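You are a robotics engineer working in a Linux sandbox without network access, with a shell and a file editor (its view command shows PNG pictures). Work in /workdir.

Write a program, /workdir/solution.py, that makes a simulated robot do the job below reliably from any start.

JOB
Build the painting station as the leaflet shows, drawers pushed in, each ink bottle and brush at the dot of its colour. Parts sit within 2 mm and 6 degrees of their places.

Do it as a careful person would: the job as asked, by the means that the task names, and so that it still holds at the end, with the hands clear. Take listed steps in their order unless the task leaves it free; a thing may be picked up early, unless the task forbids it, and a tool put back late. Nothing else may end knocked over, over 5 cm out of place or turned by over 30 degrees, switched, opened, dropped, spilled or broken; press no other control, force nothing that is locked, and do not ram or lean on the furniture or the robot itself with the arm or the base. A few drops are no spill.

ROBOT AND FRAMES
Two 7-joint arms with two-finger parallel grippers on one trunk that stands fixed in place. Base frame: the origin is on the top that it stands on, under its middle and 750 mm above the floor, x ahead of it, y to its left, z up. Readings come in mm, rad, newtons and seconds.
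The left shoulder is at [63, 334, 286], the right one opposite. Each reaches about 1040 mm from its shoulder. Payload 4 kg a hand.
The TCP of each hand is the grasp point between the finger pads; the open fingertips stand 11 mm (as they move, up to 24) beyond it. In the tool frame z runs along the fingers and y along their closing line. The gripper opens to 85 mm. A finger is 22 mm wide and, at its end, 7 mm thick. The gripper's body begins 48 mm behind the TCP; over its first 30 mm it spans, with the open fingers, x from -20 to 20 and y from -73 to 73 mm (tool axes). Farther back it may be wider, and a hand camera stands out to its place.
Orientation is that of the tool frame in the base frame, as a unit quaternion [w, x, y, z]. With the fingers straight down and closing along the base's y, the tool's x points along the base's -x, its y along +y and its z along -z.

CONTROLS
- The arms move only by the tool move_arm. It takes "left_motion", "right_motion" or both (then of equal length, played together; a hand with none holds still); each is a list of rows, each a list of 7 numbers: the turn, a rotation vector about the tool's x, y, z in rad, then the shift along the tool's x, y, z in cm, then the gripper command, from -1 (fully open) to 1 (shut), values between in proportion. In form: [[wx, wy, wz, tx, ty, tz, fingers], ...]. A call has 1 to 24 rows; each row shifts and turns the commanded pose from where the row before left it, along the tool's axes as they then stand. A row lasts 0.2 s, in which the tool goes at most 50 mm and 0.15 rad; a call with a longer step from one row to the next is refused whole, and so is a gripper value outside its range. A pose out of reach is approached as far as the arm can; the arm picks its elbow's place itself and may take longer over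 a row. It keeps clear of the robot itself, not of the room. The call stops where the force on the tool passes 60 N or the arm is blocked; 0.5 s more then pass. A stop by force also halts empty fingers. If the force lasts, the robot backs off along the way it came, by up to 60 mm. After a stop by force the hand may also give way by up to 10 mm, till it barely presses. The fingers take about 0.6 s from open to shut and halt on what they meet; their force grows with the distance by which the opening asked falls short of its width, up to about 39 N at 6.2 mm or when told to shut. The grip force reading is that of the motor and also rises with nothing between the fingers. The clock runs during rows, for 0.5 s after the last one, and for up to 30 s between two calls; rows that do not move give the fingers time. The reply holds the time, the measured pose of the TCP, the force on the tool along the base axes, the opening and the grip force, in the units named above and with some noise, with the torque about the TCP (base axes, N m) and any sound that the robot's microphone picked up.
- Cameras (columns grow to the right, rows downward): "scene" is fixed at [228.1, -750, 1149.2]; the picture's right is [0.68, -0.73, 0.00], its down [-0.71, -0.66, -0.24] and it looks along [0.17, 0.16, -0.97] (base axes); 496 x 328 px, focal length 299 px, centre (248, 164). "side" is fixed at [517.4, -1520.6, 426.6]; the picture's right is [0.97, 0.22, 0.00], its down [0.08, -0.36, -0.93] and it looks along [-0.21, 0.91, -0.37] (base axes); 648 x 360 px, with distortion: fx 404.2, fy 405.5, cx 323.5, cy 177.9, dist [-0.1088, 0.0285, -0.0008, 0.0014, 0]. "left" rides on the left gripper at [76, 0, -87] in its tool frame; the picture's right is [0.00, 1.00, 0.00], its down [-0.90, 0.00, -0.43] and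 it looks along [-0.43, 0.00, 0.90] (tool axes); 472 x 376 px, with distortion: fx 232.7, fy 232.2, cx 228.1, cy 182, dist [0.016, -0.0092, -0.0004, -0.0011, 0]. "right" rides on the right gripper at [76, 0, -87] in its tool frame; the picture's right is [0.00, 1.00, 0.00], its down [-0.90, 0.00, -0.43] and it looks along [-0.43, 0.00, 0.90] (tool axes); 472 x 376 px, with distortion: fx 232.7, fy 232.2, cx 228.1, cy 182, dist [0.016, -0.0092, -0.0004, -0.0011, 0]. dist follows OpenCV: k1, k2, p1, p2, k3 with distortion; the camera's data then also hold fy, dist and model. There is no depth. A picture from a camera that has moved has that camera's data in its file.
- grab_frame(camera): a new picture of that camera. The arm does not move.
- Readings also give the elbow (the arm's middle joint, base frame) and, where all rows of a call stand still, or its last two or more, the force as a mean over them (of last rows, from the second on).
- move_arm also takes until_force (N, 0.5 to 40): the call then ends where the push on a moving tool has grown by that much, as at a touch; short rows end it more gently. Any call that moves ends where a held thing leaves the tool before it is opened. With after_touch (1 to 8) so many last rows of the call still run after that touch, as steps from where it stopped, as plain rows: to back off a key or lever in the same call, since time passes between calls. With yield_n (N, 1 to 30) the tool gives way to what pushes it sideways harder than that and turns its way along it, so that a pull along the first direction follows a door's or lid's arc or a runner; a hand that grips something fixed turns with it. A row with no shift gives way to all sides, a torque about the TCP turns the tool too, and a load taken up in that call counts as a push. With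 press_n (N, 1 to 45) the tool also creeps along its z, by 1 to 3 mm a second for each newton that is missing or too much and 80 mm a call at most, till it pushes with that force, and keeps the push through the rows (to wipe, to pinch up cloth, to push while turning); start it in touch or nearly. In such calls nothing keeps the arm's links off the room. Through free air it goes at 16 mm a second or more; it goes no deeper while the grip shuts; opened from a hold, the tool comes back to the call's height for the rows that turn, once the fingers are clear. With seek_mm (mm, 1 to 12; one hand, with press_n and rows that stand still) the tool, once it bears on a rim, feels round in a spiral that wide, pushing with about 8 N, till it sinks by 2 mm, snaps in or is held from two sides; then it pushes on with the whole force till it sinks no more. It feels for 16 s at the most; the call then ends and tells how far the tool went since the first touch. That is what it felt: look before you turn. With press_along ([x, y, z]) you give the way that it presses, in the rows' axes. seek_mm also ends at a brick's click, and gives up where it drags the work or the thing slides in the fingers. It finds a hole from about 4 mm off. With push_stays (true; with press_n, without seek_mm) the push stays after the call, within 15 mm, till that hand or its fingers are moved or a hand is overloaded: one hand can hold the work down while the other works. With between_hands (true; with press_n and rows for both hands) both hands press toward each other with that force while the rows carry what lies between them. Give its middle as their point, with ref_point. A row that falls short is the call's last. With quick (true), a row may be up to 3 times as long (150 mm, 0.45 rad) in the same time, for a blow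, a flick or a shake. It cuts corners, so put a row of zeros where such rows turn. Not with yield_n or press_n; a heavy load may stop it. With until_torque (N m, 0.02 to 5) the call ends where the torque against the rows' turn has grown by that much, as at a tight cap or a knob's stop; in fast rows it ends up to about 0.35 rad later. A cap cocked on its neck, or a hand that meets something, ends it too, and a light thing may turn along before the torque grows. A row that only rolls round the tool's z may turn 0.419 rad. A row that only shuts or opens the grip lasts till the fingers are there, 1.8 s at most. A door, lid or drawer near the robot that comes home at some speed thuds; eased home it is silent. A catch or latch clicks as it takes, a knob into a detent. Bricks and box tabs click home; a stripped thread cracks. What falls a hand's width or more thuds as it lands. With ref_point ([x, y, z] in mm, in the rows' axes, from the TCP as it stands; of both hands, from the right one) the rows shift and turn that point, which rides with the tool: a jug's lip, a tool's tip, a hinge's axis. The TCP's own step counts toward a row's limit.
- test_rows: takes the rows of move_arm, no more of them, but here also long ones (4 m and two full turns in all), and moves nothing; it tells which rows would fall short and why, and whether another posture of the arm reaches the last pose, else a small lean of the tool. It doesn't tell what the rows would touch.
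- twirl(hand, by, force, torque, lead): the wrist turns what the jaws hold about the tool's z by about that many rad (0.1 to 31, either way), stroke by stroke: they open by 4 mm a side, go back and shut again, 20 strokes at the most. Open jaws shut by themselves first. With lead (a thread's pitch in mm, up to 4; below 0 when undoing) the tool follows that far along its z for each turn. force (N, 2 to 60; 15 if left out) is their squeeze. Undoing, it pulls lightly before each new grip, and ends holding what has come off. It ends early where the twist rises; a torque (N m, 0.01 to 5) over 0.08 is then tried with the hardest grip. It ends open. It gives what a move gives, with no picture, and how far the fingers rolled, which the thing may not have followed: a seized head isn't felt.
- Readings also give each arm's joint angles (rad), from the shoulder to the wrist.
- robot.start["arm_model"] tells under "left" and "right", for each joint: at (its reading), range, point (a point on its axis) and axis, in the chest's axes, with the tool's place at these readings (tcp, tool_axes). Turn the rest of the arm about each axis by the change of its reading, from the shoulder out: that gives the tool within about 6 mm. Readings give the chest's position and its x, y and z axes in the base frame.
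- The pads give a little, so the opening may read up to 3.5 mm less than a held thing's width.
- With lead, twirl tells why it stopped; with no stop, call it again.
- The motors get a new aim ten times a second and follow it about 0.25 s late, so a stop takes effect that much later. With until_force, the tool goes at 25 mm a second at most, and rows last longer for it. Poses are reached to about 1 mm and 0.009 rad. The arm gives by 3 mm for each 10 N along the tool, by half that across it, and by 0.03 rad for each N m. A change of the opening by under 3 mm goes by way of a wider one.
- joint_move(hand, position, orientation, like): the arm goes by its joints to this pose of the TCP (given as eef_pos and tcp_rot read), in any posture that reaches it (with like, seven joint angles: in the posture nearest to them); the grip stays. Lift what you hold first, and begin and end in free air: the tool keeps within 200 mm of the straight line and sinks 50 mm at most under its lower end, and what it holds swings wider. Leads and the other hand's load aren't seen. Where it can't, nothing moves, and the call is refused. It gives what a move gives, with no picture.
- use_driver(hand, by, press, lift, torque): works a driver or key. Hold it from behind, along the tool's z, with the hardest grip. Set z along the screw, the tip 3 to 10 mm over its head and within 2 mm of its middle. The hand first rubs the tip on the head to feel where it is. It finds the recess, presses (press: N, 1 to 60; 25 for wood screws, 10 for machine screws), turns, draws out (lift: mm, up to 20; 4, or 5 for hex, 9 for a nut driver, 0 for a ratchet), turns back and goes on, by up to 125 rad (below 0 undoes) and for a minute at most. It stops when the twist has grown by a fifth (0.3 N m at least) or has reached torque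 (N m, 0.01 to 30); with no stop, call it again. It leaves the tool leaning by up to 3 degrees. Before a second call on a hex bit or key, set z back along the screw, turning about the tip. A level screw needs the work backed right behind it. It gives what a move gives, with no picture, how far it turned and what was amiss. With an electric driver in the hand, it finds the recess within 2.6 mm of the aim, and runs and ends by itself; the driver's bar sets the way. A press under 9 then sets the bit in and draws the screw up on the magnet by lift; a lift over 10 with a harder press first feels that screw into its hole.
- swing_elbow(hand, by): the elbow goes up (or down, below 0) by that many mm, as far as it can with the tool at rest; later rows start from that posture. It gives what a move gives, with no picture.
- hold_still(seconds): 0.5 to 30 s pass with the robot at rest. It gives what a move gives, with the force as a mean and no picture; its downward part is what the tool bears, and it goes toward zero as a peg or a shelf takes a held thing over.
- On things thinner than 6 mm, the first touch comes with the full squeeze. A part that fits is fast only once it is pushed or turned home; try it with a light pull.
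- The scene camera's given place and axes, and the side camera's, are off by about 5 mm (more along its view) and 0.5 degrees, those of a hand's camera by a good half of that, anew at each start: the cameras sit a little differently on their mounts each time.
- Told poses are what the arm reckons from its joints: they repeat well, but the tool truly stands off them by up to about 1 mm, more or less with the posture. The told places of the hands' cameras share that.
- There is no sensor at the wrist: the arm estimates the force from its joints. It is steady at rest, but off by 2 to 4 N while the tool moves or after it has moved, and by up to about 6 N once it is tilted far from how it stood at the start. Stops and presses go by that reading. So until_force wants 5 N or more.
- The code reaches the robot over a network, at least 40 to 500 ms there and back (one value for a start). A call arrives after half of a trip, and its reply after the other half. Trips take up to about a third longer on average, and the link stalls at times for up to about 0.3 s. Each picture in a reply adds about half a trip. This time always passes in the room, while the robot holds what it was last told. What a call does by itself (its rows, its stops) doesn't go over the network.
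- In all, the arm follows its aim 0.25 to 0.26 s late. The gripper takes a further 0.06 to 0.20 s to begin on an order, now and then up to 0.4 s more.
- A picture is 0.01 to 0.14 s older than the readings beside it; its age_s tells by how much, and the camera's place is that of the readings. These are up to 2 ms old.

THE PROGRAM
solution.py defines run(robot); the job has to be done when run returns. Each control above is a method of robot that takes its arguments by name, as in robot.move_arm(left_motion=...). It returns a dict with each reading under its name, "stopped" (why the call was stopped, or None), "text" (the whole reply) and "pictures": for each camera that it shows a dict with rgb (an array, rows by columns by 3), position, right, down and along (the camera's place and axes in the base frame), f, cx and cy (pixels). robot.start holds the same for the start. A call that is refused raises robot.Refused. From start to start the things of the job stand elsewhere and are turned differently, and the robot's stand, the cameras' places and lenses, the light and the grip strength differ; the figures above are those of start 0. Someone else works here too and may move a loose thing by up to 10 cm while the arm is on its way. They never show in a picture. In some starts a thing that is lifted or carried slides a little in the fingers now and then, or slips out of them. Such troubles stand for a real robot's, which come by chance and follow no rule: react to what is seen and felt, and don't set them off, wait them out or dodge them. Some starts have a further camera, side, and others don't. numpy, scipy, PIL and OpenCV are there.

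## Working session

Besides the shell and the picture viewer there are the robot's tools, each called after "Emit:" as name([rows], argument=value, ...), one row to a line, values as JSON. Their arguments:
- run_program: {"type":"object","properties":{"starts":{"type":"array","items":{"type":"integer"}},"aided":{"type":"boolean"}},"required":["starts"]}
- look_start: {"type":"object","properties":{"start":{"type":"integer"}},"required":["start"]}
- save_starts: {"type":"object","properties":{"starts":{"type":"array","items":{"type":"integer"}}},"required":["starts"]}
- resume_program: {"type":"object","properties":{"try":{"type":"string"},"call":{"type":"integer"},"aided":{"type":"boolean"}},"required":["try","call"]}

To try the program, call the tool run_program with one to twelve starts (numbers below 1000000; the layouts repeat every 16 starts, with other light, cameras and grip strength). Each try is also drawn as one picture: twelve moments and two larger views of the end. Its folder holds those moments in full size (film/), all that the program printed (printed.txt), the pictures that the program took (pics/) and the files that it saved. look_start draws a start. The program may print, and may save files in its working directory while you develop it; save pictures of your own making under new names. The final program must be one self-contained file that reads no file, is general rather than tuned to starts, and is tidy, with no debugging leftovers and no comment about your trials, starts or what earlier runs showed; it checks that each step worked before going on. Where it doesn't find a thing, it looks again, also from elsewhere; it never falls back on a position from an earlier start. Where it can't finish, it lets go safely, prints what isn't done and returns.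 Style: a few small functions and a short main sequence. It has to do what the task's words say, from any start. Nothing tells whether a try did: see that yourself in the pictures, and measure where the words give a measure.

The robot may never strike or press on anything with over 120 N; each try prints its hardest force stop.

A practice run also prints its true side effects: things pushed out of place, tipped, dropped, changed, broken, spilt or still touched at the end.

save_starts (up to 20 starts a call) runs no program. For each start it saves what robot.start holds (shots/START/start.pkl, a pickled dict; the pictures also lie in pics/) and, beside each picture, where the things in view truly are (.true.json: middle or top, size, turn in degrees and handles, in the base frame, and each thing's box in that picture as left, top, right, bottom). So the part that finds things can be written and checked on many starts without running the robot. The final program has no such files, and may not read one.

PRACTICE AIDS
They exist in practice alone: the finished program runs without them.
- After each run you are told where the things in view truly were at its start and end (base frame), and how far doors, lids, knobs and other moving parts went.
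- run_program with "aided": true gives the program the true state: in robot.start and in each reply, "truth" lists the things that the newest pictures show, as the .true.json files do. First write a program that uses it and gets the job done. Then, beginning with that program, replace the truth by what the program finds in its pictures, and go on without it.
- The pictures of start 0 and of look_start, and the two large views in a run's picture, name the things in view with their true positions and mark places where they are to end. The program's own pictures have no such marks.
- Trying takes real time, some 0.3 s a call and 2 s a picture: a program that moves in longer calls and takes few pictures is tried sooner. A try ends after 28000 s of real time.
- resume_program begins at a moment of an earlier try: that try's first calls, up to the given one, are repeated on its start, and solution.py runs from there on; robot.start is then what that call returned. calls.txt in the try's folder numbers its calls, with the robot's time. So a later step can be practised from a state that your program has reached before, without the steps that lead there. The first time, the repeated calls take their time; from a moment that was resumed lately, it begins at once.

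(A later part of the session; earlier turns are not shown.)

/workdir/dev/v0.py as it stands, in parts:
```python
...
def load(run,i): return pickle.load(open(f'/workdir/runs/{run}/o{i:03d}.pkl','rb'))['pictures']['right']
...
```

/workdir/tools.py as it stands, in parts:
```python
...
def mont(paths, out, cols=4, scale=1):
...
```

```bash
cd /workdir; cat runs/006_start1/printed.txt | cut -c1-900 | head -100
```

```text
{'stopped': None, 'text': 'right hand would fall short: row 2, 3 (row 2: joint 4 at its end (1 is at the shoulder); short by 232.0 mm and 0.0 rad; another posture of the arm reaches the last pose)', 'right hand would fall short': 'row 2, 3 (row 2: joint 4 at its end (1 is at the shoulder); short by 232.0 mm and 0.0 rad; another posture of the arm reaches the last pose)', 'truth': [{'name': 'station base', 'centre': [275.0, -600.0, 21.0], 'size': [252.0, 104.0, 24.0], 'yaw': 90.0, 'tilt': 0, 'foot_top_z': [9.0, 33.0]}, {'name': 'station upright', 'centre': [195.0, -880.0, 40.0], 'size': [6.0, 56.0, 54.0], 'yaw': 90.0, 'tilt': 0, 'foot_top_z': [13.0, 67.0]}, {'name': 'station upright', 'centre': [195.0, -835.0, 40.0], 'size': [6.0, 56.0, 54.0], 'yaw': 90.0, 'tilt': 0, 'foot_top_z': [13.0, 67.0]}, {'name': 'station upright', 'centre': [195.0, -790.0, 40.0], 'size': [6.0, 56.0, 54.0], 'yaw':
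arrive 13.4 [261.0, -599.6, 118.7] [0.002, 1.0, -0.003, 0.002] [-0.3, 0.1, 1.5] 85.2 0.2 None
{'stopped': None, 'time': 13.4, 'left_eef_pos': [538.6, -72.8, 311.2], 'left_tcp_rot': [0.0, 0.0, 1.0, 0.0], 'left_ft_force': [0.4, -0.2, 0.1], 'left_ft_torque': [0.01, -0.03, 0.01], 'left_width': 85.2, 'left_finger_force': 0.1, 'left_joint angles': [0.63, 0.866, -0.276, 0.527, 0.213, 1.763, 2.372], 'left_elbow': [320.9, 146.0, 559.9], 'right_eef_pos': [261.0, -599.6, 118.7], 'right_tcp_rot': [0.002, 1.0, -0.003, 0.002], 'right_ft_force': [-0.3, 0.1, 1.5], 'right_ft_torque': [0.15, 0.0, 0.14], 'right_width': 85.2, 'right_finger_force': 0.2, 'right_joint angles': [-1.161, 0.377, -0.288, 2.136, 0.173, 0.646, 0.747], 'right_elbow': [116.1, -473.0, 677.9], "right joints allow a turn about the tool's z of": [5.236, -3.491], 'chest position': [-0.1, -0.1, 285.8], 'chest axes': [[1.0, 0.0, 0.0], [0.0, 1.0, 0.0], [0.0, 0.0, 1.0]], 'pictures': {}}
[ 337.7 -600.4  205.3] [-0.43  0.   -0.9 ] 0.069
[ 337.8 -600.5  205.3] [-0.43  0.   -0.9 ] 0.066
[ 337.9 -600.5  205.3] [-0.43  0.   -0.9 ] 0.066
hold 16.4 [261.3, -599.7, 118.8] [0.002, 1.0, -0.003, 0.002] [-0.1, 0.3, 0.9] 85.2 0.1 None
zero 17.4 [261.3, -599.7, 118.8] [0.002, 1.0, -0.003, 0.002] [0.2, 0.5, 1.0] 85.2 0.0 None
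zero 18.4 [261.3, -599.7, 118.8] [0.002, 1.0, -0.003, 0.002] [0.3, 0.6, 1.0] 85.2 0.2 None
zero 19.4 [261.3, -599.7, 118.8] [0.002, 1.0, -0.003, 0.002] [0.2, 0.6, 1.1] 85.2 0.1 None
x+.2 20.4 [261.3, -599.7, 118.8] [0.002, 1.0, -0.003, 0.002] [0.1, 0.6, 1.2] 85.2 0.2 None
x+.2 21.3 [261.3, -599.7, 118.8] [0.002, 1.0, -0.003, 0.002] [0.1, 0.3, 1.1] 85.2 0.2 None
x+.2 22.3 [261.3, -599.7, 118.8] [0.002, 1.0, -0.003, 0.002] [-0.1, 0.6, 1.1] 85.2 0.1 None
x+.2 23.3 [262.8, -599.6, 118.7] [0.002, 1.0, -0.003, 0.002] [-1.1, 0.4, 1.5] 85.2 0.0 None
x-.2 24.3 [262.7, -599.6, 118.7] [0.002, 1.0, -0.003, 0.002] [-0.8, 0.3, 1.4] 85.2 0.0 None
x-.2 25.3 [261.4, -600.1, 118.6] [0.001, 1.0, -0.003, 0.002] [-0.9, 1.0, 2.0] 85.2 0.0 None
x-.2 26.3 [261.5, -600.1, 118.7] [0.002, 1.0, -0.003, 0.002] [-1.0, 0.8, 1.8] 85.2 0.1 None
x-.2 27.3 [261.5, -600.1, 118.6] [0.002, 1.0, -0.003, 0.002] [-1.1, 0.9, 1.9] 85.2 0.0 None
y+.5 28.3 [261.5, -600.1, 118.7] [0.002, 1.0, -0.003, 0.002] [-1.0, 0.9, 1.8] 85.2 0.1 None
y+.5 29.4 [261.6, -600.9, 118.7] [0.002, 1.0, -0.003, 0.002] [-1.0, 1.1, 1.0] 85.2 0.0 None
y+.5 30.4 [261.6, -600.8, 118.7] [0.002, 1.0, -0.003, 0.002] [-1.1, 1.1, 1.0] 85.2 0.0 None
y-.5 31.3 [261.6, -600.8, 118.7] [0.002, 1.0, -0.003, 0.002] [-1.1, 1.0, 1.0] 85.2 0.0 None
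y-.5 32.3 [261.6, -600.8, 118.7] [0.002, 1.0, -0.003, 0.002] [-1.0, 0.9, 1.0] 85.2 0.1 None
y-.5 33.3 [261.5, -599.8, 118.7] [0.002, 1.0, -0.003, 0.002] [-1.0, 0.2, 1.4] 85.2 0.1 None
z+1 34.4 [261.3, -599.9, 117.5] [0.001, 1.0, -0.003, 0.002] [-0.8, 0.3, 1.7] 85.2 0.1 None
z+1 35.4 [261.3, -599.9, 117.6] [0.002, 1.0, -0.003, 0.002] [-0.8, 0.1, 1.8] 85.2 0.1 None
z+1 36.4 [261.3, -599.9, 116.4] [0.002, 1.0, -0.003, 0.002] [-0.6, 0.1, 1.1] 85.2 0.0 None
w+.005 37.4 [261.3, -599.9, 116.5] [0.002, 1.0, -0.003, 0.002] [-0.8, -0.3, 1.2] 85.2 0.0 None
w+.005 38.4 [261.4, -600.0, 115.4] [0.001, 1.0, -0.008, 0.002] [-0.6, 0.2, 1.6] 85.2 0.1 None
w+.005 39.3 [261.4, -600.1, 115.5] [0.002, 1.0, -0.008, 0.002] [-0.6, 0.0, 1.8] 85.2 0.2 None
w+.005 40.3 [261.4, -600.1, 115.5] [0.002, 1.0, -0.008, 0.002] [-0.4, 0.3, 2.0] 85.2 0.0 None
w+.005 41.4 [261.5, -600.0, 115.6] [-0.003, 1.0, -0.012, 0.001] [-0.3, -0.8, 1.1] 85.2 0.0 None
w+.005 42.4 [261.6, -599.9, 115.6] [-0.007, 1.0, -0.008, 0.004] [0.8, 0.4, 1.0] 85.2 0.1 None
goto 43.4 [260.0, -600.0, 120.5] [-0.001, 1.0, -0.004, 0.0] [0.7, -0.1, 0.6] 85.2 0.1 None
goto 44.5 [260.1, -600.1, 120.4] [-0.001, 1.0, 0.001, 0.0] [0.5, -0.1, 0.9] 85.2 0.1 None
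goto 45.4 [260.1, -599.6, 119.3] [0.003, 1.0, 0.001, 0.001] [0.7, -0.6, 0.6] 85.2 0.0 None
grip -0.5 46.8 [260.0, -599.6, 119.3] [0.003, 1.0, 0.001, 0.001] [0.6, -0.3, 0.8] 64.0 0.1 None
grip 0 48.7 [260.0, -599.6, 119.3] [0.003, 1.0, 0.001, 0.001] [0.2, -0.2, 0.8] 42.0 0.0 None
grip 0.5 50.5 [260.0, -599.6, 119.3] [0.003, 1.0, 0.001, 0.001] [0.2, -0.2, 0.7] 21.1 0.0 None
grip 0.8 52.2 [260.0, -599.6, 119.2] [0.003, 1.0, 0.001, 0.001] [0.2, -0.3, 0.6] 8.4 0.1 None
grip 1 53.9 [260.0, -599.6, 119.2] [0.003, 1.0, 0.001, 0.001] [0.4, -0.3, 0.3] 0.0 26.9 None
grip -1 55.9 [260.0, -599.6, 119.1] [0.003, 1.0, 0.001, 0.001] [0.5, -0.3, 0.4] 85.2 0.1 None
touch 62.1 [299.8, -620.6, 49.2] [0.001, 1.0, 0.001, 0.0] [-0.6, -0.9, 1.4] 0.0 29.0 stopped in row 5 (right hand): the force on the tool changed by as much as was asked; the commanded pose now lies on the row's line, as far along as the tool got
about the tool's z of: [5.061, -3.316]
chest position: [-0.1, -0.1, 285.8]
chest axes: [[1.0, 0.0, 0.0], [0.0, 1.0, 0.0], [0.0, 0.0, 1.0]]
stopped in row 5 (right hand): the force on the tool changed by as much as was asked; the commanded pose now lies on the row's line, as far along as the tool got
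hold 63.4 [299.6, -620.5, 49.2] [0.001, 1.0, 0.001, 0.0] [-0.6, -1.0, 1.2] 0.0 27.9 None
back 65.8 [299.6, -620.5, 49.2] [0.001, 1.0, 0.001, 0.0] [-0.7, -0.9, 1.1] 0.0 28.1 None
back 68.0 [299.4, -620.6, 50.2] [0.001, 1.0, 0.001, 0.0] [0.1, -1.0, 0.5] 0.0 27.7 None
back 70.3 [299.4, -620.6, 50.2] [0.001, 1.0, 0.001, 0.0] [0.0, -1.1, 0.5] 0.0 28.1 None
back 72.6 [299.5, -620.5, 51.1] [0.001, 1.0, 0.001, 0.0] [0.3, -1.2, 0.8] 0.0 28.0 None
back 74.9 [299.5, -620.5, 51.1] [0.001, 1.0, 0.001, 0.0] [0.1, -1.1, 1.0] 0.0 27.9 None
back 77.2 [299.6, -620.6, 52.1] [0.001, 1.0, 0.001, 0.0] [-0.5, 0.1, 1.2] 0.0 28.3 None
touch 83.5 [359.3, -719.8, 33.4] [0.0, 1.0, 0.001, -0.001] [-0.9, 0.1, 2.9] 0.0 29.0 stopped in row 9 (right hand): the force on the tool changed by as much as was asked; the commanded pose now lies on the row's line, as far along as the tool got

hold 84.8 [359.4, -720.0, 33.4] [0.0, 1.0, 0.001, -0.001] [-0.9, -0.1, 1.7] 0.0 28.8 None
back 87.1 [359.4, -720.0, 33.4] [0.0, 1.0, 0.001, -0.001] [-0.8, -0.5, 1.5] 0.0 29.1 None
back 89.4 [359.5, -720.0, 34.3] [0.0, 1.0, 0.001, -0.001] [0.3, -0.2, -0.3] 0.0 28.1 None
back 91.6 [359.5, -720.0, 34.3] [0.0, 1.0, 0.001, -0.001] [-0.1, -0.1, -0.3] 0.0 28.2 None
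back 93.9 [359.6, -719.9, 35.2] [0.0, 1.0, 0.001, -0.001] [0.1, 0.5, -0.3] 0.0 28.0 None
back 96.2 [359.6, -719.9, 35.2] [0.0, 1.0, 0.001, -0.001] [0.0, 0.6, 0.1] 0.0 28.4 None
back 98.5 [359.6, -720.0, 36.3] [0.0, 1.0, 0.001, -0.001] [-0.3, 0.6, 0.0] 0.0 28.1 None
touch 106.8 [150.7, -1001.8, 24.7] [0.002, 1.0, -0.003, 0.0] [-1.7, 0.0, 2.3] 0.0 28.2 stopped in row 11 (right hand): the force on the tool changed by as much as was asked; the commanded pose now lies on the row's line, as far along as the tool got

hold 108.1 [150.8, -1001.9, 24.8] [0.002, 1.0, -0.003, 0.0] [-1.6, -0.6, 1.5] 0.0 27.9 None
back 110.3 [150.8, -1001.9, 24.8] [0.002, 1.0, -0.003, 0.0] [-1.4, -0.5, 1.3] 0.0 27.7 None
back 112.7 [150.7, -1001.9, 25.5] [0.002, 1.0, -0.003, 0.0] [-1.9, -0.9, 0.2] 0.0 28.7 None
back 114.9 [150.7, -1001.9, 25.5] [0.002, 1.0, -0.003, 0.0] [-1.9, -0.7, 0.2] 0.0 28.3 None
back 117.2 [150.9, -1001.9, 26.5] [0.002, 1.0, -0.003, 0.0] [-1.4, -0.8, 0.5] 0.0 27.9 None
back 119.5 [150.9, -1001.9, 26.5] [0.002, 1.0, -0.003, 0.0] [-1.1, -0.5, 0.4] 0.0 27.2 None
back 122.0 [150.4, -1000.8, 27.5] [0.002, 1.0, -0.003, 0.0] [-1.3, -0.3, 0.6] 0.0 28.2 None
```

```bash
cd /workdir; cat > dev/lib0.py <<'E'
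import numpy as np, pickle, os, time
from scipy.spatial.transform import Rotation as Rot
np.set_printoptions(precision=2,suppress=True,linewidth=170)
def Rq(q): return Rot.from_quat([q[1],q[2],q[3],q[0]]).as_matrix()
DOWN=np.diag([-1.,1,-1])
def Rz(a): return Rot.from_euler('z',a,degrees=True).as_matrix()
def Ry(a): return Rot.from_euler('y',a,degrees=True).as_matrix()
def Rx(a): return Rot.from_euler('x',a,degrees=True).as_matrix()
CAMP=np.array([76.,0,-87]); CAMA=np.array([-0.4306,0,0.9025])
class Arm:
    n=0
    def __init__(s,robot,h='right'):
        s.r=robot; s.h=h; s.grip=-1; s.upd(robot.start); s.cp=s.p.copy(); s.cR=s.R.copy()
    def upd(s,o):
        s.o=o; s.p=np.array(o[s.h+'_eef_pos']); s.R=Rq(o[s.h+'_tcp_rot']); return o
    def rows(s,p,R,step=45,turn=0.14):
        p0=s.cp; R0=s.cR
        w=Rot.from_matrix(R0.T@R).as_rotvec(); d=np.array(p)-p0
        n=max(1,int(np.ceil(max(np.linalg.norm(d)/step,np.linalg.norm(w)/turn))))
        out=[]
        for i in range(n):
            Ri=R0@Rot.from_rotvec(w*i/n).as_matrix()
            out.append([*map(float,w/n),*map(float,Ri.T@d/n/10),s.grip])
        s.cp=np.array(p,float); s.cR=R
        return out
    def go(s,p,R=None,step=45,**k):
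        R=s.cR if R is None else R
        rows=s.rows(p,R,step)
        for i in range(0,len(rows),24):
            o=s.upd(s.r.move_arm(**{s.h+'_motion':rows[i:i+24]},**k))
        if o['stopped'] or np.linalg.norm(s.p-p)>3:
            print('go',s.h,np.round(p,1),'->',s.p,o['stopped'],o[s.h+'_joint angles']); s.cp=s.p.copy(); s.cR=s.R.copy()
        return o
    def err(s): return s.p-s.cp, np.degrees(Rot.from_matrix(s.R@s.cR.T).as_rotvec())
    def width(s,w):
        s.grip=float(np.clip(1-w/42.5,-1,1)); return s.go(s.cp)
    def look(s,target,dist,R):
        cam=np.array(target)-R@CAMA*dist
        s.go(cam-R@CAMP,R)
        return s.snap()
    def snap(s,cam=None):
        o=s.r.grab_frame(camera=cam or s.h); o['last']=s.o
        pickle.dump(o,open('o%03d.pkl'%Arm.n,'wb')); Arm.n+=1
        return o
E
cat dev/lib0.py > solution.py; cat >> solution.py <<'E'
def run(robot):
    a=Arm(robot); rng=np.random.default_rng(0)
    a.go(a.p+[0,0,80]); print(a.err()); a.go([350,-700,300],DOWN); print(a.err()); a.go([350,-700,300],Rz(90)@DOWN); print(a.err()); R=Rz(180)@DOWN; a.go([350,-700,300],R); print(a.err())
    a.go([260,-600,150],R); print(a.err())
    for d in (0.5,1.2,1.5,2.2,3,5,10,30):
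        E=[]
        for i in range(6):
            a.go(a.cp+[*rng.uniform(-.4,.4,2),d*(-1)**i],Rz(rng.uniform(-.2,.2))@R); E.append(np.concatenate(a.err()))
        print(d,np.mean(E,0),np.std(E,0),np.array(E)[:,2])
    for p in ([450,-800,150],[300,-400,150],[200,-600,150]):
        a.go(p); print(p,a.err()); a.go(a.cp-[0,0,4]); print(a.err());  a.upd(robot.hold_still(seconds=1)); print(a.err())
    for i in range(2):
        a.go(a.cp+[0,0,20]); a.go(a.cp-[0,0,20],step=5,until_force=6); print('uf',a.err())
E
```

```text
(no output)
```

Emit:
run_program(starts=[1], aided=true)

```text
start 1: the program ran to its end; ended at 84 s after 66 calls; force stops 0; side effects: none; picture: runs/007_start1/film.png
truly, at the start (base frame, mm): station base middle [275.0, -600.0, 21.0], turned 90.0 degrees; station upright middle [195.0, -880.0, 40.0], turned 90.0 degrees; station upright middle [195.0, -835.0, 40.0], turned 90.0 degrees; station upright middle [195.0, -790.0, 40.0], turned 90.0 degrees; bottle deck middle [409.0, -627.0, 15.0], turned -121.0 degrees; little drawer middle [301.0, -990.0, 15.0], turned 85.0 degrees; little drawer middle [305.0, -789.0, 24.0], turned -74.0 degrees; rail post middle [270.0, -410.0, 43.0], turned 90.0 degrees; rail post middle [270.0, -350.0, 43.0], turned 90.0 degrees; brush rail middle [381.0, -415.0, 14.0], turned 18.0 degrees; water pot middle [207.0, -256.0, 29.0], turned -12.0 degrees; yellow ink bottle middle [423.0, -808.0, 45.0], turned 175.0 degrees; orange ink bottle middle [399.0, -305.0, 45.0], turned -9.0 degrees; purple ink bottle middle [379.0, -912.0, 45.0], turned -50.0 degrees; teal ink bottle middle [451.0, -875.0, 45.0], turned -131.0 degrees; red mop brush middle [185.0, -321.0, 94.0],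 turned 90.0 degrees
truly, at the end (base frame, mm): station base middle [275.0, -600.0, 21.0], turned 90.0 degrees; station upright middle [195.0, -880.0, 40.0], turned 90.0 degrees; station upright middle [195.0, -835.0, 40.0], turned 90.0 degrees; station upright middle [195.0, -790.0, 40.0], turned 90.0 degrees; bottle deck middle [409.0, -627.0, 15.0], turned -121.0 degrees; little drawer middle [301.0, -990.0, 15.0], turned 85.0 degrees; little drawer middle [305.0, -789.0, 24.0], turned -74.0 degrees; rail post middle [270.0, -410.0, 43.0], turned 90.0 degrees; rail post middle [270.0, -350.0, 43.0], turned 90.0 degrees; brush rail middle [381.0, -415.0, 14.0], turned 18.0 degrees; water pot middle [207.0, -256.0, 29.0], turned -12.0 degrees; yellow ink bottle middle [423.0, -808.0, 45.0], turned 175.0 degrees; orange ink bottle middle [399.0, -305.0, 45.0], turned -9.0 degrees; purple ink bottle middle [379.0, -912.0, 45.0], turned -50.0 degrees; teal ink bottle middle [451.0, -875.0, 45.0], turned -131.0 degrees; red mop brush middle [185.0, -321.0, 94.0], turned 90.0 degrees
(array([-0.2,  0. , -0.1]), array([-0.11,  0.  ,  0.11]))
(array([-0.9, -0.7,  0.3]), array([-0.11, -0.23, -0.23]))
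(array([-0.8, -0.3,  0.4]), array([ 0.  ,  0.16, -0.08]))
(array([-0.1,  0.6,  0.1]), array([-0.11,  0.11,  0.11]))
(array([-0.5,  0.4, -0.3]), array([-0.23,  0.11,  0.  ]))
0.5 [-0.17  0.15 -0.05 -0.11  0.11  0.02] [0.3  0.25 0.32 0.   0.   0.13] [-0.4  0.2 -0.3  0.3 -0.4  0.3]
1.2 [-0.26 -0.07  0.13 -0.11  0.11  0.02] [0.27 0.18 0.09 0.   0.   0.13] [0.3 0.1 0.1 0.  0.2 0.1]
1.5 [-0.31 -0.03 -0.25 -0.11  0.11 -0.01] [0.13 0.39 0.13 0.   0.   0.12] [-0.1 -0.2 -0.3 -0.1 -0.4 -0.4]
2.2 [-0.08 -0.   -0.08 -0.15  0.11  0.03] [0.29 0.21 0.15 0.05 0.   0.12] [ 0.  -0.4  0.  -0.1  0.   0. ]
3 [-0.09  0.29  0.15 -0.15  0.11 -0.1 ] [0.25 0.32 0.21 0.05 0.   0.06] [ 0.  -0.2  0.3  0.4  0.3  0.1]
5 [ 0.11  0.55 -0.17 -0.17  0.06 -0.02] [0.38 0.17 0.34 0.06 0.06 0.15] [-0.3 -0.6  0.5 -0.3  0.  -0.3]
10 [-0.23  0.62  0.   -0.15  0.1   0.01] [0.34 0.25 0.19 0.09 0.04 0.15] [ 0.3 -0.2  0.2 -0.1  0.  -0.2]
30 [-0.34  0.7   0.   -0.13  0.08  0.05] [0.19 0.24 0.37 0.1  0.09 0.08] [ 0.5 -0.5  0.2 -0.1  0.3 -0.4]
[450, -800, 150] (array([ 0.2,  1.4, -0.7]), array([0.11, 0.23, 0.26]))
(array([ 0.2,  1.2, -0.3]), array([-0.11,  0.11,  0.26]))
(array([ 0.3,  1.3, -0.2]), array([-0.11,  0.11,  0.26]))
[300, -400, 150] (array([-0.3,  1.8,  0.4]), array([-0.23,  0.  ,  0.14]))
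(array([-0.3,  1.4, -0.6]), array([-0.11,  0.11,  0.14]))
(array([-0.1,  1.4, -0.3]), array([-0.11,  0.11,  0.14]))
[200, -600, 150] (array([1.4, 1.7, 0.1]), array([-0.23,  0.11,  0.14]))
(array([ 0.2,  0.8, -0.3]), array([-0.11,  0.11,  0.14]))
(array([ 0.3,  0.9, -0.4]), array([-0.11,  0.11,  0.14]))
uf (array([0.3, 1.2, 0.4]), array([-0.11,  0.11,  0.14]))
uf (array([-0.1,  1.3,  0.1]), array([-0.11,  0.11,  0.14]))
```

```bash
cd /workdir; head -8 runs/007_start1/printed.txt
```

```text
(array([-0.2,  0. , -0.1]), array([-0.11,  0.  ,  0.11]))
(array([-0.9, -0.7,  0.3]), array([-0.11, -0.23, -0.23]))
(array([-0.8, -0.3,  0.4]), array([ 0.  ,  0.16, -0.08]))
(array([-0.1,  0.6,  0.1]), array([-0.11,  0.11,  0.11]))
(array([-0.5,  0.4, -0.3]), array([-0.23,  0.11,  0.  ]))
0.5 [-0.17  0.15 -0.05 -0.11  0.11  0.02] [0.3  0.25 0.32 0.   0.   0.13] [-0.4  0.2 -0.3  0.3 -0.4  0.3]
1.2 [-0.26 -0.07  0.13 -0.11  0.11  0.02] [0.27 0.18 0.09 0.   0.   0.13] [0.3 0.1 0.1 0.  0.2 0.1]
1.5 [-0.31 -0.03 -0.25 -0.11  0.11 -0.01] [0.13 0.39 0.13 0.   0.   0.12] [-0.1 -0.2 -0.3 -0.1 -0.4 -0.4]
```

```bash
cd /workdir; cat dev/lib0.py > solution.py; cat >> solution.py <<'E'
def run(robot):
    a=Arm(robot); rng=np.random.default_rng(0); L=[]
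    a.go(a.p+[0,0,80]); a.go([350,-700,300],DOWN); a.go([350,-700,300],Rz(90)@DOWN); R=Rz(180)@DOWN; a.go([350,-700,300],R)
    a.go([300,-600,100],R)
    def log(): L.append([*a.cp,*a.p,*a.o['right_joint angles'],*a.o['right_elbow'],*a.err()[1]])
    for ax in range(3):
        for s,n in ((.2,22),(-.2,22)):
            for i in range(n):
                a.go(a.cp+np.eye(3)[ax]*s); log()
    for s in (-1,1):
        for i in range(20):
            a.go(a.cp+[0,0,s*1.5]); log()
    for s in (-1,1):
        for i in range(10):
            a.go(a.cp+[0,0,s*3],step=.3); log()
    np.save('L.npy',np.array(L))
E
```

```text
(no output)
```

Emit:
run_program(starts=[1], aided=true)

```text
start 1: the program ran to its end; ended at 242 s after 197 calls; force stops 0; side effects: none; picture: runs/008_start1/film.png
truly, at the start (base frame, mm): station base middle [275.0, -600.0, 21.0], turned 90.0 degrees; station upright middle [195.0, -880.0, 40.0], turned 90.0 degrees; station upright middle [195.0, -835.0, 40.0], turned 90.0 degrees; station upright middle [195.0, -790.0, 40.0], turned 90.0 degrees; bottle deck middle [409.0, -627.0, 15.0], turned -121.0 degrees; little drawer middle [301.0, -990.0, 15.0], turned 85.0 degrees; little drawer middle [305.0, -789.0, 24.0], turned -74.0 degrees; rail post middle [270.0, -410.0, 43.0], turned 90.0 degrees; rail post middle [270.0, -350.0, 43.0], turned 90.0 degrees; brush rail middle [381.0, -415.0, 14.0], turned 18.0 degrees; water pot middle [207.0, -256.0, 29.0], turned -12.0 degrees; yellow ink bottle middle [423.0, -808.0, 45.0], turned 175.0 degrees; orange ink bottle middle [399.0, -305.0, 45.0], turned -9.0 degrees; purple ink bottle middle [379.0, -912.0, 45.0], turned -50.0 degrees; teal ink bottle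 middle [451.0, -875.0, 45.0], turned -131.0 degrees; red mop brush middle [185.0, -321.0, 94.0], turned 90.0 degrees
truly, at the end (base frame, mm): station base middle [275.0, -600.0, 21.0], turned 90.0 degrees; station upright middle [195.0, -880.0, 40.0], turned 90.0 degrees; station upright middle [195.0, -835.0, 40.0], turned 90.0 degrees; station upright middle [195.0, -790.0, 40.0], turned 90.0 degrees; bottle deck middle [409.0, -627.0, 15.0], turned -121.0 degrees; little drawer middle [301.0, -990.0, 15.0], turned 85.0 degrees; little drawer middle [305.0, -789.0, 24.0], turned -74.0 degrees; rail post middle [270.0, -410.0, 43.0], turned 90.0 degrees; rail post middle [270.0, -350.0, 43.0], turned 90.0 degrees; brush rail middle [381.0, -415.0, 14.0], turned 18.0 degrees; water pot middle [207.0, -256.0, 29.0], turned -12.0 degrees; yellow ink bottle middle [423.0, -808.0, 45.0], turned 175.0 degrees; orange ink bottle middle [399.0, -305.0, 45.0], turned -9.0 degrees; purple ink bottle middle [379.0, -912.0, 45.0], turned -50.0 degrees; teal ink bottle middle [451.0, -875.0, 45.0], turned -131.0 degrees; red mop brush middle [185.0, -321.0, 94.0], turned 90.0 degrees
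```

```bash
cd /workdir; cat >> tools.py <<'E'
def plot(series,out,w=1500,h=130):
    im=np.full((h*len(series),w,3),255,np.uint8)
    for k,(name,ys) in enumerate(series):
        ys=np.atleast_2d(ys); lo,hi=ys.min(),ys.max()+1e-9
        for y,c in zip(ys,[(0,0,255),(0,150,0),(255,0,0),(0,0,0)]):
            p=np.c_[np.linspace(5,w-5,len(y)),k*h+h-8-(y-lo)/(hi-lo)*(h-16)].astype(np.int32)
            cv2.polylines(im,[p],False,c,1,16)
        cv2.putText(im,'%s %.3f..%.3f'%(name,lo,hi),(5,k*h+14),0,.45,(0,0,0)); cv2.line(im,(0,k*h),(w,k*h),(200,200,200))
    cv2.imwrite(out,im)
E
python3 -c "
from tools import *
L=np.load('runs/008_start1/L.npy')
plot([('x',L[:,[0,3]].T),('y',L[:,[1,4]].T),('z',L[:132,[2,5]].T.tolist() if 0 else np.clip(L[:,[2,5]].T,95,106)),('ex ey ez',(L[:,3:6]-L[:,:3]).T),('j1 j3 j5 j7',(L[:,[6,8,10,12]]-L[0,[6,8,10,12]]).T),('j246',np.clip((L[:,[7,9,11]]-L[0,[7,9,11]]).T,-.02,.02))],'v/a.png',1500,170)
"
```

```text
(no output)
```

View /workdir/v/a.png

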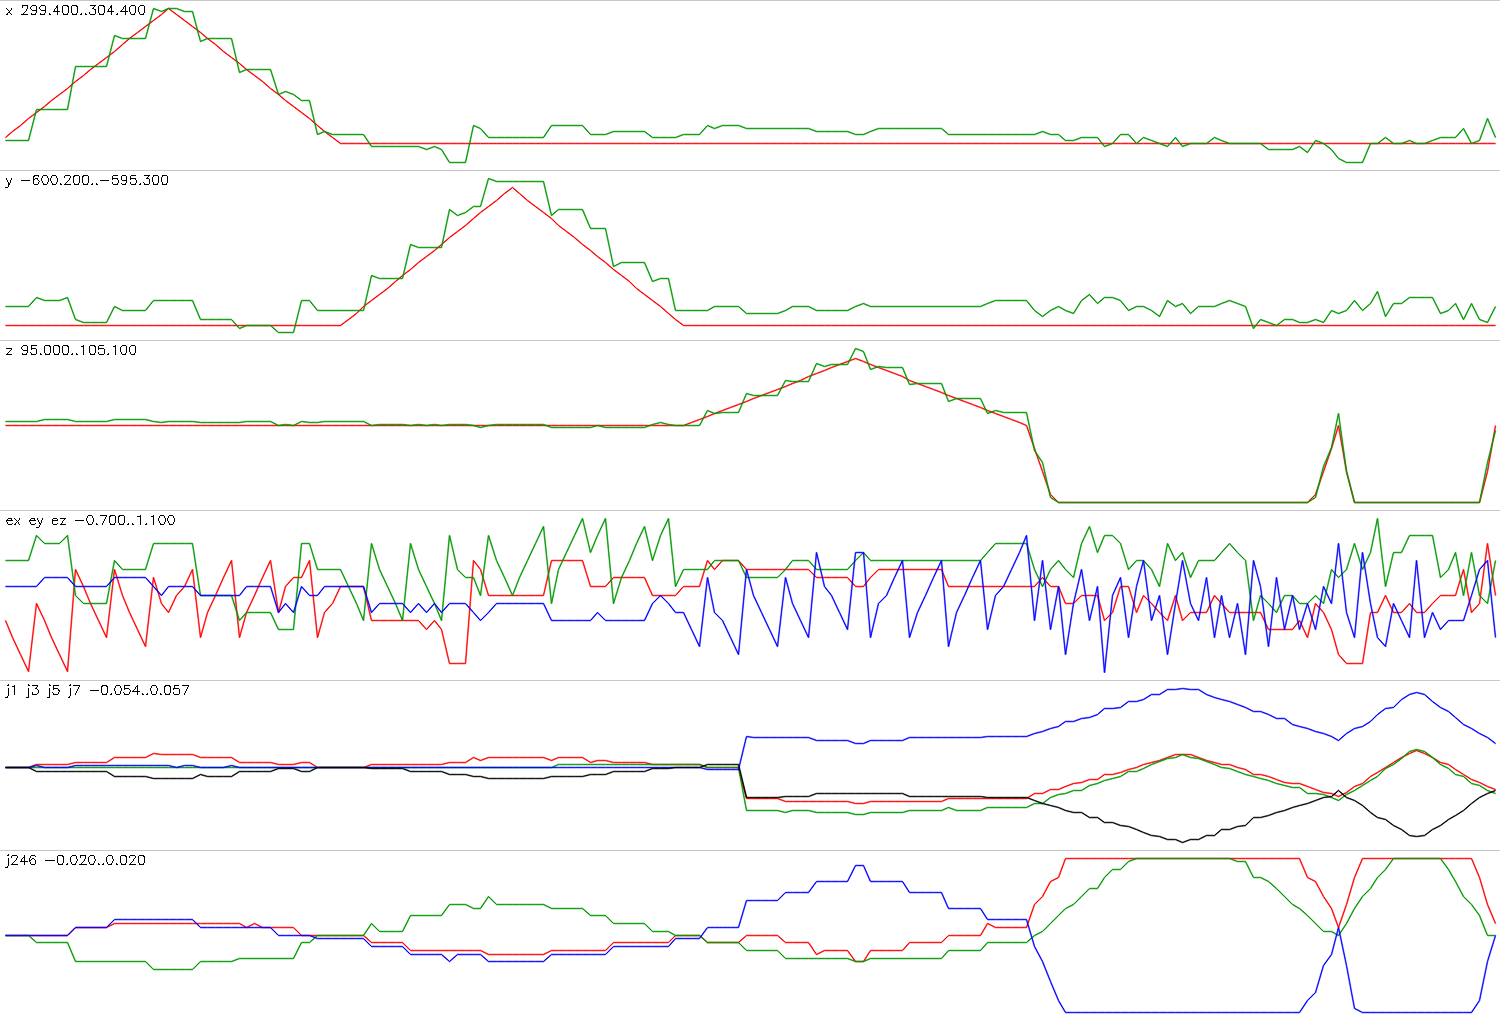

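```bash
cd /workdir
cat dev/lib0.py > solution.py; cat >> solution.py <<'E'
def run(robot):
    a=Arm(robot); l=Arm(robot,'left')
    a.go(a.p+[0,0,80]); a.go([350,-700,300],DOWN); a.go([350,-700,300],Rz(90)@DOWN)
    RL=np.array([[0,0,1.],[-1,0,0],[0,-1,0]]).T
    q=Rot.from_matrix(RL).as_quat()
    o=robot.joint_move(hand='left',position=[400,-100,200],orientation=[q[3],*q[:3]]); l.upd(o); l.cp=l.p.copy(); l.cR=l.R.copy(); print(l.p,o['left_joint angles'])
    l.go([400,-100,200],RL)
    for yaw in (90,180):
        a.go([400,-230,185] if yaw==90 else [400,-260,185],Rz(yaw)@DOWN) if 0 else a.go([400,-260,190],Rz(yaw)@DOWN)
        for w in (85,50,20,0):
            a.width(w); print(Arm.n,'grip',yaw,w); a.snap('left')
        a.width(85)
    a.go([400,-300,330]); l.go([400,-200,200],RL)
    def truth(name,near):
        a.snap('scene'); c=[t for t in a.snap('scene')['truth'] if t['name']==name]
        return min(c,key=lambda t:np.linalg.norm(np.array(t['centre'][:2])-near))
    def show(name,p,yaw,w,bottom,tilt=0):
        R=Rz(yaw)@Ry(tilt)@DOWN; p=np.array(p,float)
        a.go([p[0],p[1],300],R); a.width(w); a.go(p+[0,0,70]); print(Arm.n,name,'hover'); a.snap(); a.go(p,step=15); a.snap()
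        a.width(0); print(name,a.o['right_width'],a.o['right_finger_force'],a.o['right_ft_force'])
        a.go(p+[0,0,40],step=10); a.snap(); a.go([p[0],p[1],300])
        z=268+p[2]-bottom
        for y in (90,180) if not tilt else (180,):
            a.go([400,-330,z+20],Rz(y)@Ry(tilt)@DOWN); a.go([400,-235,z]); print(Arm.n,name,y,a.o['right_width']); a.snap('left')
        if name=='brush': a.go([400,-335,z]); a.go([400,-335,z-90]); a.snap('left'); a.go([400,-335,z]);
        a.go([400,-330,z+20]); a.go([p[0],p[1],300],R); a.go(p+[0,0,45]); a.go(p,step=5,until_force=8); a.width(w); a.go([p[0],p[1],300],step=30)
    show('upright',[195,-790,65],180,30,13)
    show('post',[270,-410,72],180,40,9)
    show('bottle',[399,-305,62],180,45,9)
    show('pot',[207,-256,50],200,60,9,10)
    show('drawer',[305,-789,40],196,70,9)
    show('rail',[381,-415,34],198,55,9)
    show('brush',[185,-353,135],180,25,13,25)
E
```

```text
(no output)
```

Emit:
run_program(starts=[1], aided=true)

```text
start 1: the program ran to its end; ended at 297 s after 180 calls; force stops 0; side effects: none; picture: runs/009_start1/film.png
truly, at the start (base frame, mm): station base middle [275.0, -600.0, 21.0], turned 90.0 degrees; station upright middle [195.0, -880.0, 40.0], turned 90.0 degrees; station upright middle [195.0, -835.0, 40.0], turned 90.0 degrees; station upright middle [195.0, -790.0, 40.0], turned 90.0 degrees; bottle deck middle [409.0, -627.0, 15.0], turned -121.0 degrees; little drawer middle [301.0, -990.0, 15.0], turned 85.0 degrees; little drawer middle [305.0, -789.0, 24.0], turned -74.0 degrees; rail post middle [270.0, -410.0, 43.0], turned 90.0 degrees; rail post middle [270.0, -350.0, 43.0], turned 90.0 degrees; brush rail middle [381.0, -415.0, 14.0],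 turned 18.0 degrees; water pot middle [207.0, -256.0, 29.0], turned -12.0 degrees; yellow ink bottle middle [423.0, -808.0, 45.0], turned 175.0 degrees; orange ink bottle middle [399.0, -305.0, 45.0], turned -9.0 degrees; purple ink bottle middle [379.0, -912.0, 45.0], turned -50.0 degrees; teal ink bottle middle [451.0, -875.0, 45.0], turned -131.0 degrees; red mop brush middle [185.0, -321.0, 94.0], turned 90.0 degrees
truly, at the end (base frame, mm): station base middle [275.0, -600.0, 21.0], turned 90.0 degrees; station upright middle [195.0, -879.0, 40.0], turned 90.0 degrees; station upright middle [195.0, -834.0, 40.0], turned 90.0 degrees; station upright middle [195.0, -787.0, 40.0], turned 90.0 degrees; bottle deck middle [409.0, -627.0, 15.0], turned -121.0 degrees; little drawer middle [301.0, -990.0, 15.0], turned 85.0 degrees; little drawer middle [304.0, -788.0, 24.0], turned -74.0 degrees; rail post middle [271.0, -410.0, 43.0], turned 90.0 degrees; rail post middle [270.0, -350.0, 43.0], turned 90.0 degrees; brush rail middle [381.0, -414.0, 14.0], turned 18.0 degrees; water pot middle [207.0, -256.0, 29.0], turned -12.0 degrees; yellow ink bottle middle [423.0, -808.0, 45.0], turned 175.0 degrees; orange ink bottle middle [399.0, -305.0, 45.0], turned -9.0 degrees; purple ink bottle middle [379.0, -912.0, 45.0], turned -50.0 degrees; teal ink bottle middle [451.0, -875.0, 45.0], turned -131.0 degrees; red mop brush middle [185.0, -321.0, 94.0], turned 90.0 degrees
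d pose now lies on the row's line, as far along as the tool got [-1.019, 0.696, 0.415, 1.726, -0.363, 0.798, 1.602]
13 post hover
post 13.9 38.9 [-0.6, -1.1, 0.9]
go right [ 400. -235.  331.] -> [ 396.4 -233.3  329.8] None [-0.171, 0.129, -0.51, 1.665, 0.065, 1.363, -1.911]
16 post 90 13.9
17 post 180 13.9
18 bottle hover
bottle 20.4 38.5 [0.2, 0.3, 1.2]
21 bottle 90 20.4
22 bottle 180 20.4
go right [ 207. -256.  120.] -> [ 208.6 -254.4  189.4] None [-1.025, -0.661, -0.7, 2.532, -0.6, 1.089, 1.028]
23 pot hover
go right [ 207. -256.   50.] -> [ 208.6 -254.4  189.4] None [-1.025, -0.661, -0.7, 2.532, -0.6, 1.089, 1.028]
pot 0.0 31.3 [-0.3, 0.1, 1.3]
go right [ 207. -256.   90.] -> [ 209.2 -254.2  187.6] None [-1.037, -0.653, -0.724, 2.529, -0.602, 1.082, 1.023]
26 pot 180 0.0
go right [ 207. -256.   95.] -> [ 208.6 -255.2  190.7] None [-1.025, -0.667, -0.688, 2.531, -0.597, 1.098, 1.037]
go right [ 207. -256.   50.] -> [ 209.4 -254.7  188.7] None [-1.03, -0.656, -0.712, 2.529, -0.6, 1.084, 1.025]
27 drawer hover
drawer 50.9 38.5 [0.1, 0.9, 1.1]
30 drawer 90 50.9
31 drawer 180 50.9
32 rail hover
rail 31.9 38.5 [0.0, -0.1, 1.0]
35 rail 90 31.9
36 rail 180 31.9
go right [ 185. -353.  300.] -> [ 203.9 -353.9  297.8] stopped in row 5 (right hand): the arm was blocked (upper arm on something outside); the commanded pose is now the measured one [0.098, -0.775, 0.115, 2.358, 0.094, 1.15, -0.003]
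go right [ 185. -353.  205.] -> [ 193.2 -353.2  246.3] None [0.063, -0.798, 0.127, 2.525, 0.094, 1.004, 0.026]
37 brush hover
go right [ 185. -353.  135.] -> [ 193.1 -353.2  246.1] None [0.063, -0.798, 0.129, 2.525, 0.094, 1.004, 0.026]
brush 0.0 31.6 [0.4, 1.0, 0.1]
go right [ 185. -353.  175.] -> [ 193.1 -353.5  244.8] None [-0.04, -0.787, 0.122, 2.531, 0.044, 0.991, 0.143]
go right [ 185. -353.  300.] -> [ 185.7 -352.2  295.9] stopped in row 2 (right hand): the arm was blocked (upper arm on something outside); the commanded pose is now the measured one [-0.044, -0.805, 0.099, 2.358, 0.03, 1.206, 0.14]
40 brush 180 0.0
go right [ 185. -353.  300.] -> [ 212.  -350.8  305.7] stopped in row 6 (right hand): the arm was blocked (upper arm on something outside); the commanded pose is now the measured one [-0.037, -0.763, 0.106, 2.344, 0.012, 1.131, 0.133]
go right [ 185. -353.  180.] -> [ 199.2 -351.5  247.5] None [-0.257, -0.768, 0.124, 2.531, -0.086, 0.977, 0.401]
go right [ 185. -353.  135.] -> [ 199.2 -351.5  247.5] None [-0.257, -0.768, 0.124, 2.531, -0.086, 0.977, 0.401]
```

```bash
cd /workdir; head -20 runs/009_start1/printed.txt | cut -c1-220; python3 -c "
from tools import *
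def im(i):
    return list(pickle.load(open('runs/009_start1/o%03d.pkl'%i,'rb'))['pictures'].values())[0]['rgb'][:,:,::-1]
mont([im(i)[:230,120:340] for i in range(8)],'v/a.png',4,2)
mont([np.uint8(255*(im(i)[:150,140:320]/255.)**.7) for i in (11,12,16,17,21,22,30,31,35,36)],'v/b.png',4,2.7)
"
```

```text
[ 390.1 -107.3  201.7] [-0.356, 1.473, -1.114, 2.101, -1.791, 0.464, -2.796]
go left [ 400 -100  200] -> [ 390.6 -107.5  200.7] None [-0.356, 1.475, -1.114, 2.1, -1.787, 0.463, -2.803]
0 grip 90 85
1 grip 90 50
2 grip 90 20
3 grip 90 0
4 grip 180 85
5 grip 180 50
6 grip 180 20
7 grip 180 0
go left [ 400 -200  200] -> [ 411.9 -192.5  200.1] None [-0.127, 1.466, -1.103, 1.948, -2.025, 0.543, -2.679]
8 upright hover
upright 6.0 37.7 [0.0, -2.4, 0.7]
11 upright 90 6.0
12 upright 180 6.0
go right [ 195. -790.   65.] -> [ 193.1 -788.6   76.2] stopped in row 9 (right hand): the force on the tool changed by as much as was asked; the commanded pose now lies on the row's line, as far along as the tool got [-1
13 post hover
post 13.9 38.9 [-0.6, -1.1, 0.9]
go right [ 400. -235.  331.] -> [ 396.4 -233.3  329.8] None [-0.171, 0.129, -0.51, 1.665, 0.065, 1.363, -1.911]
16 post 90 13.9
```

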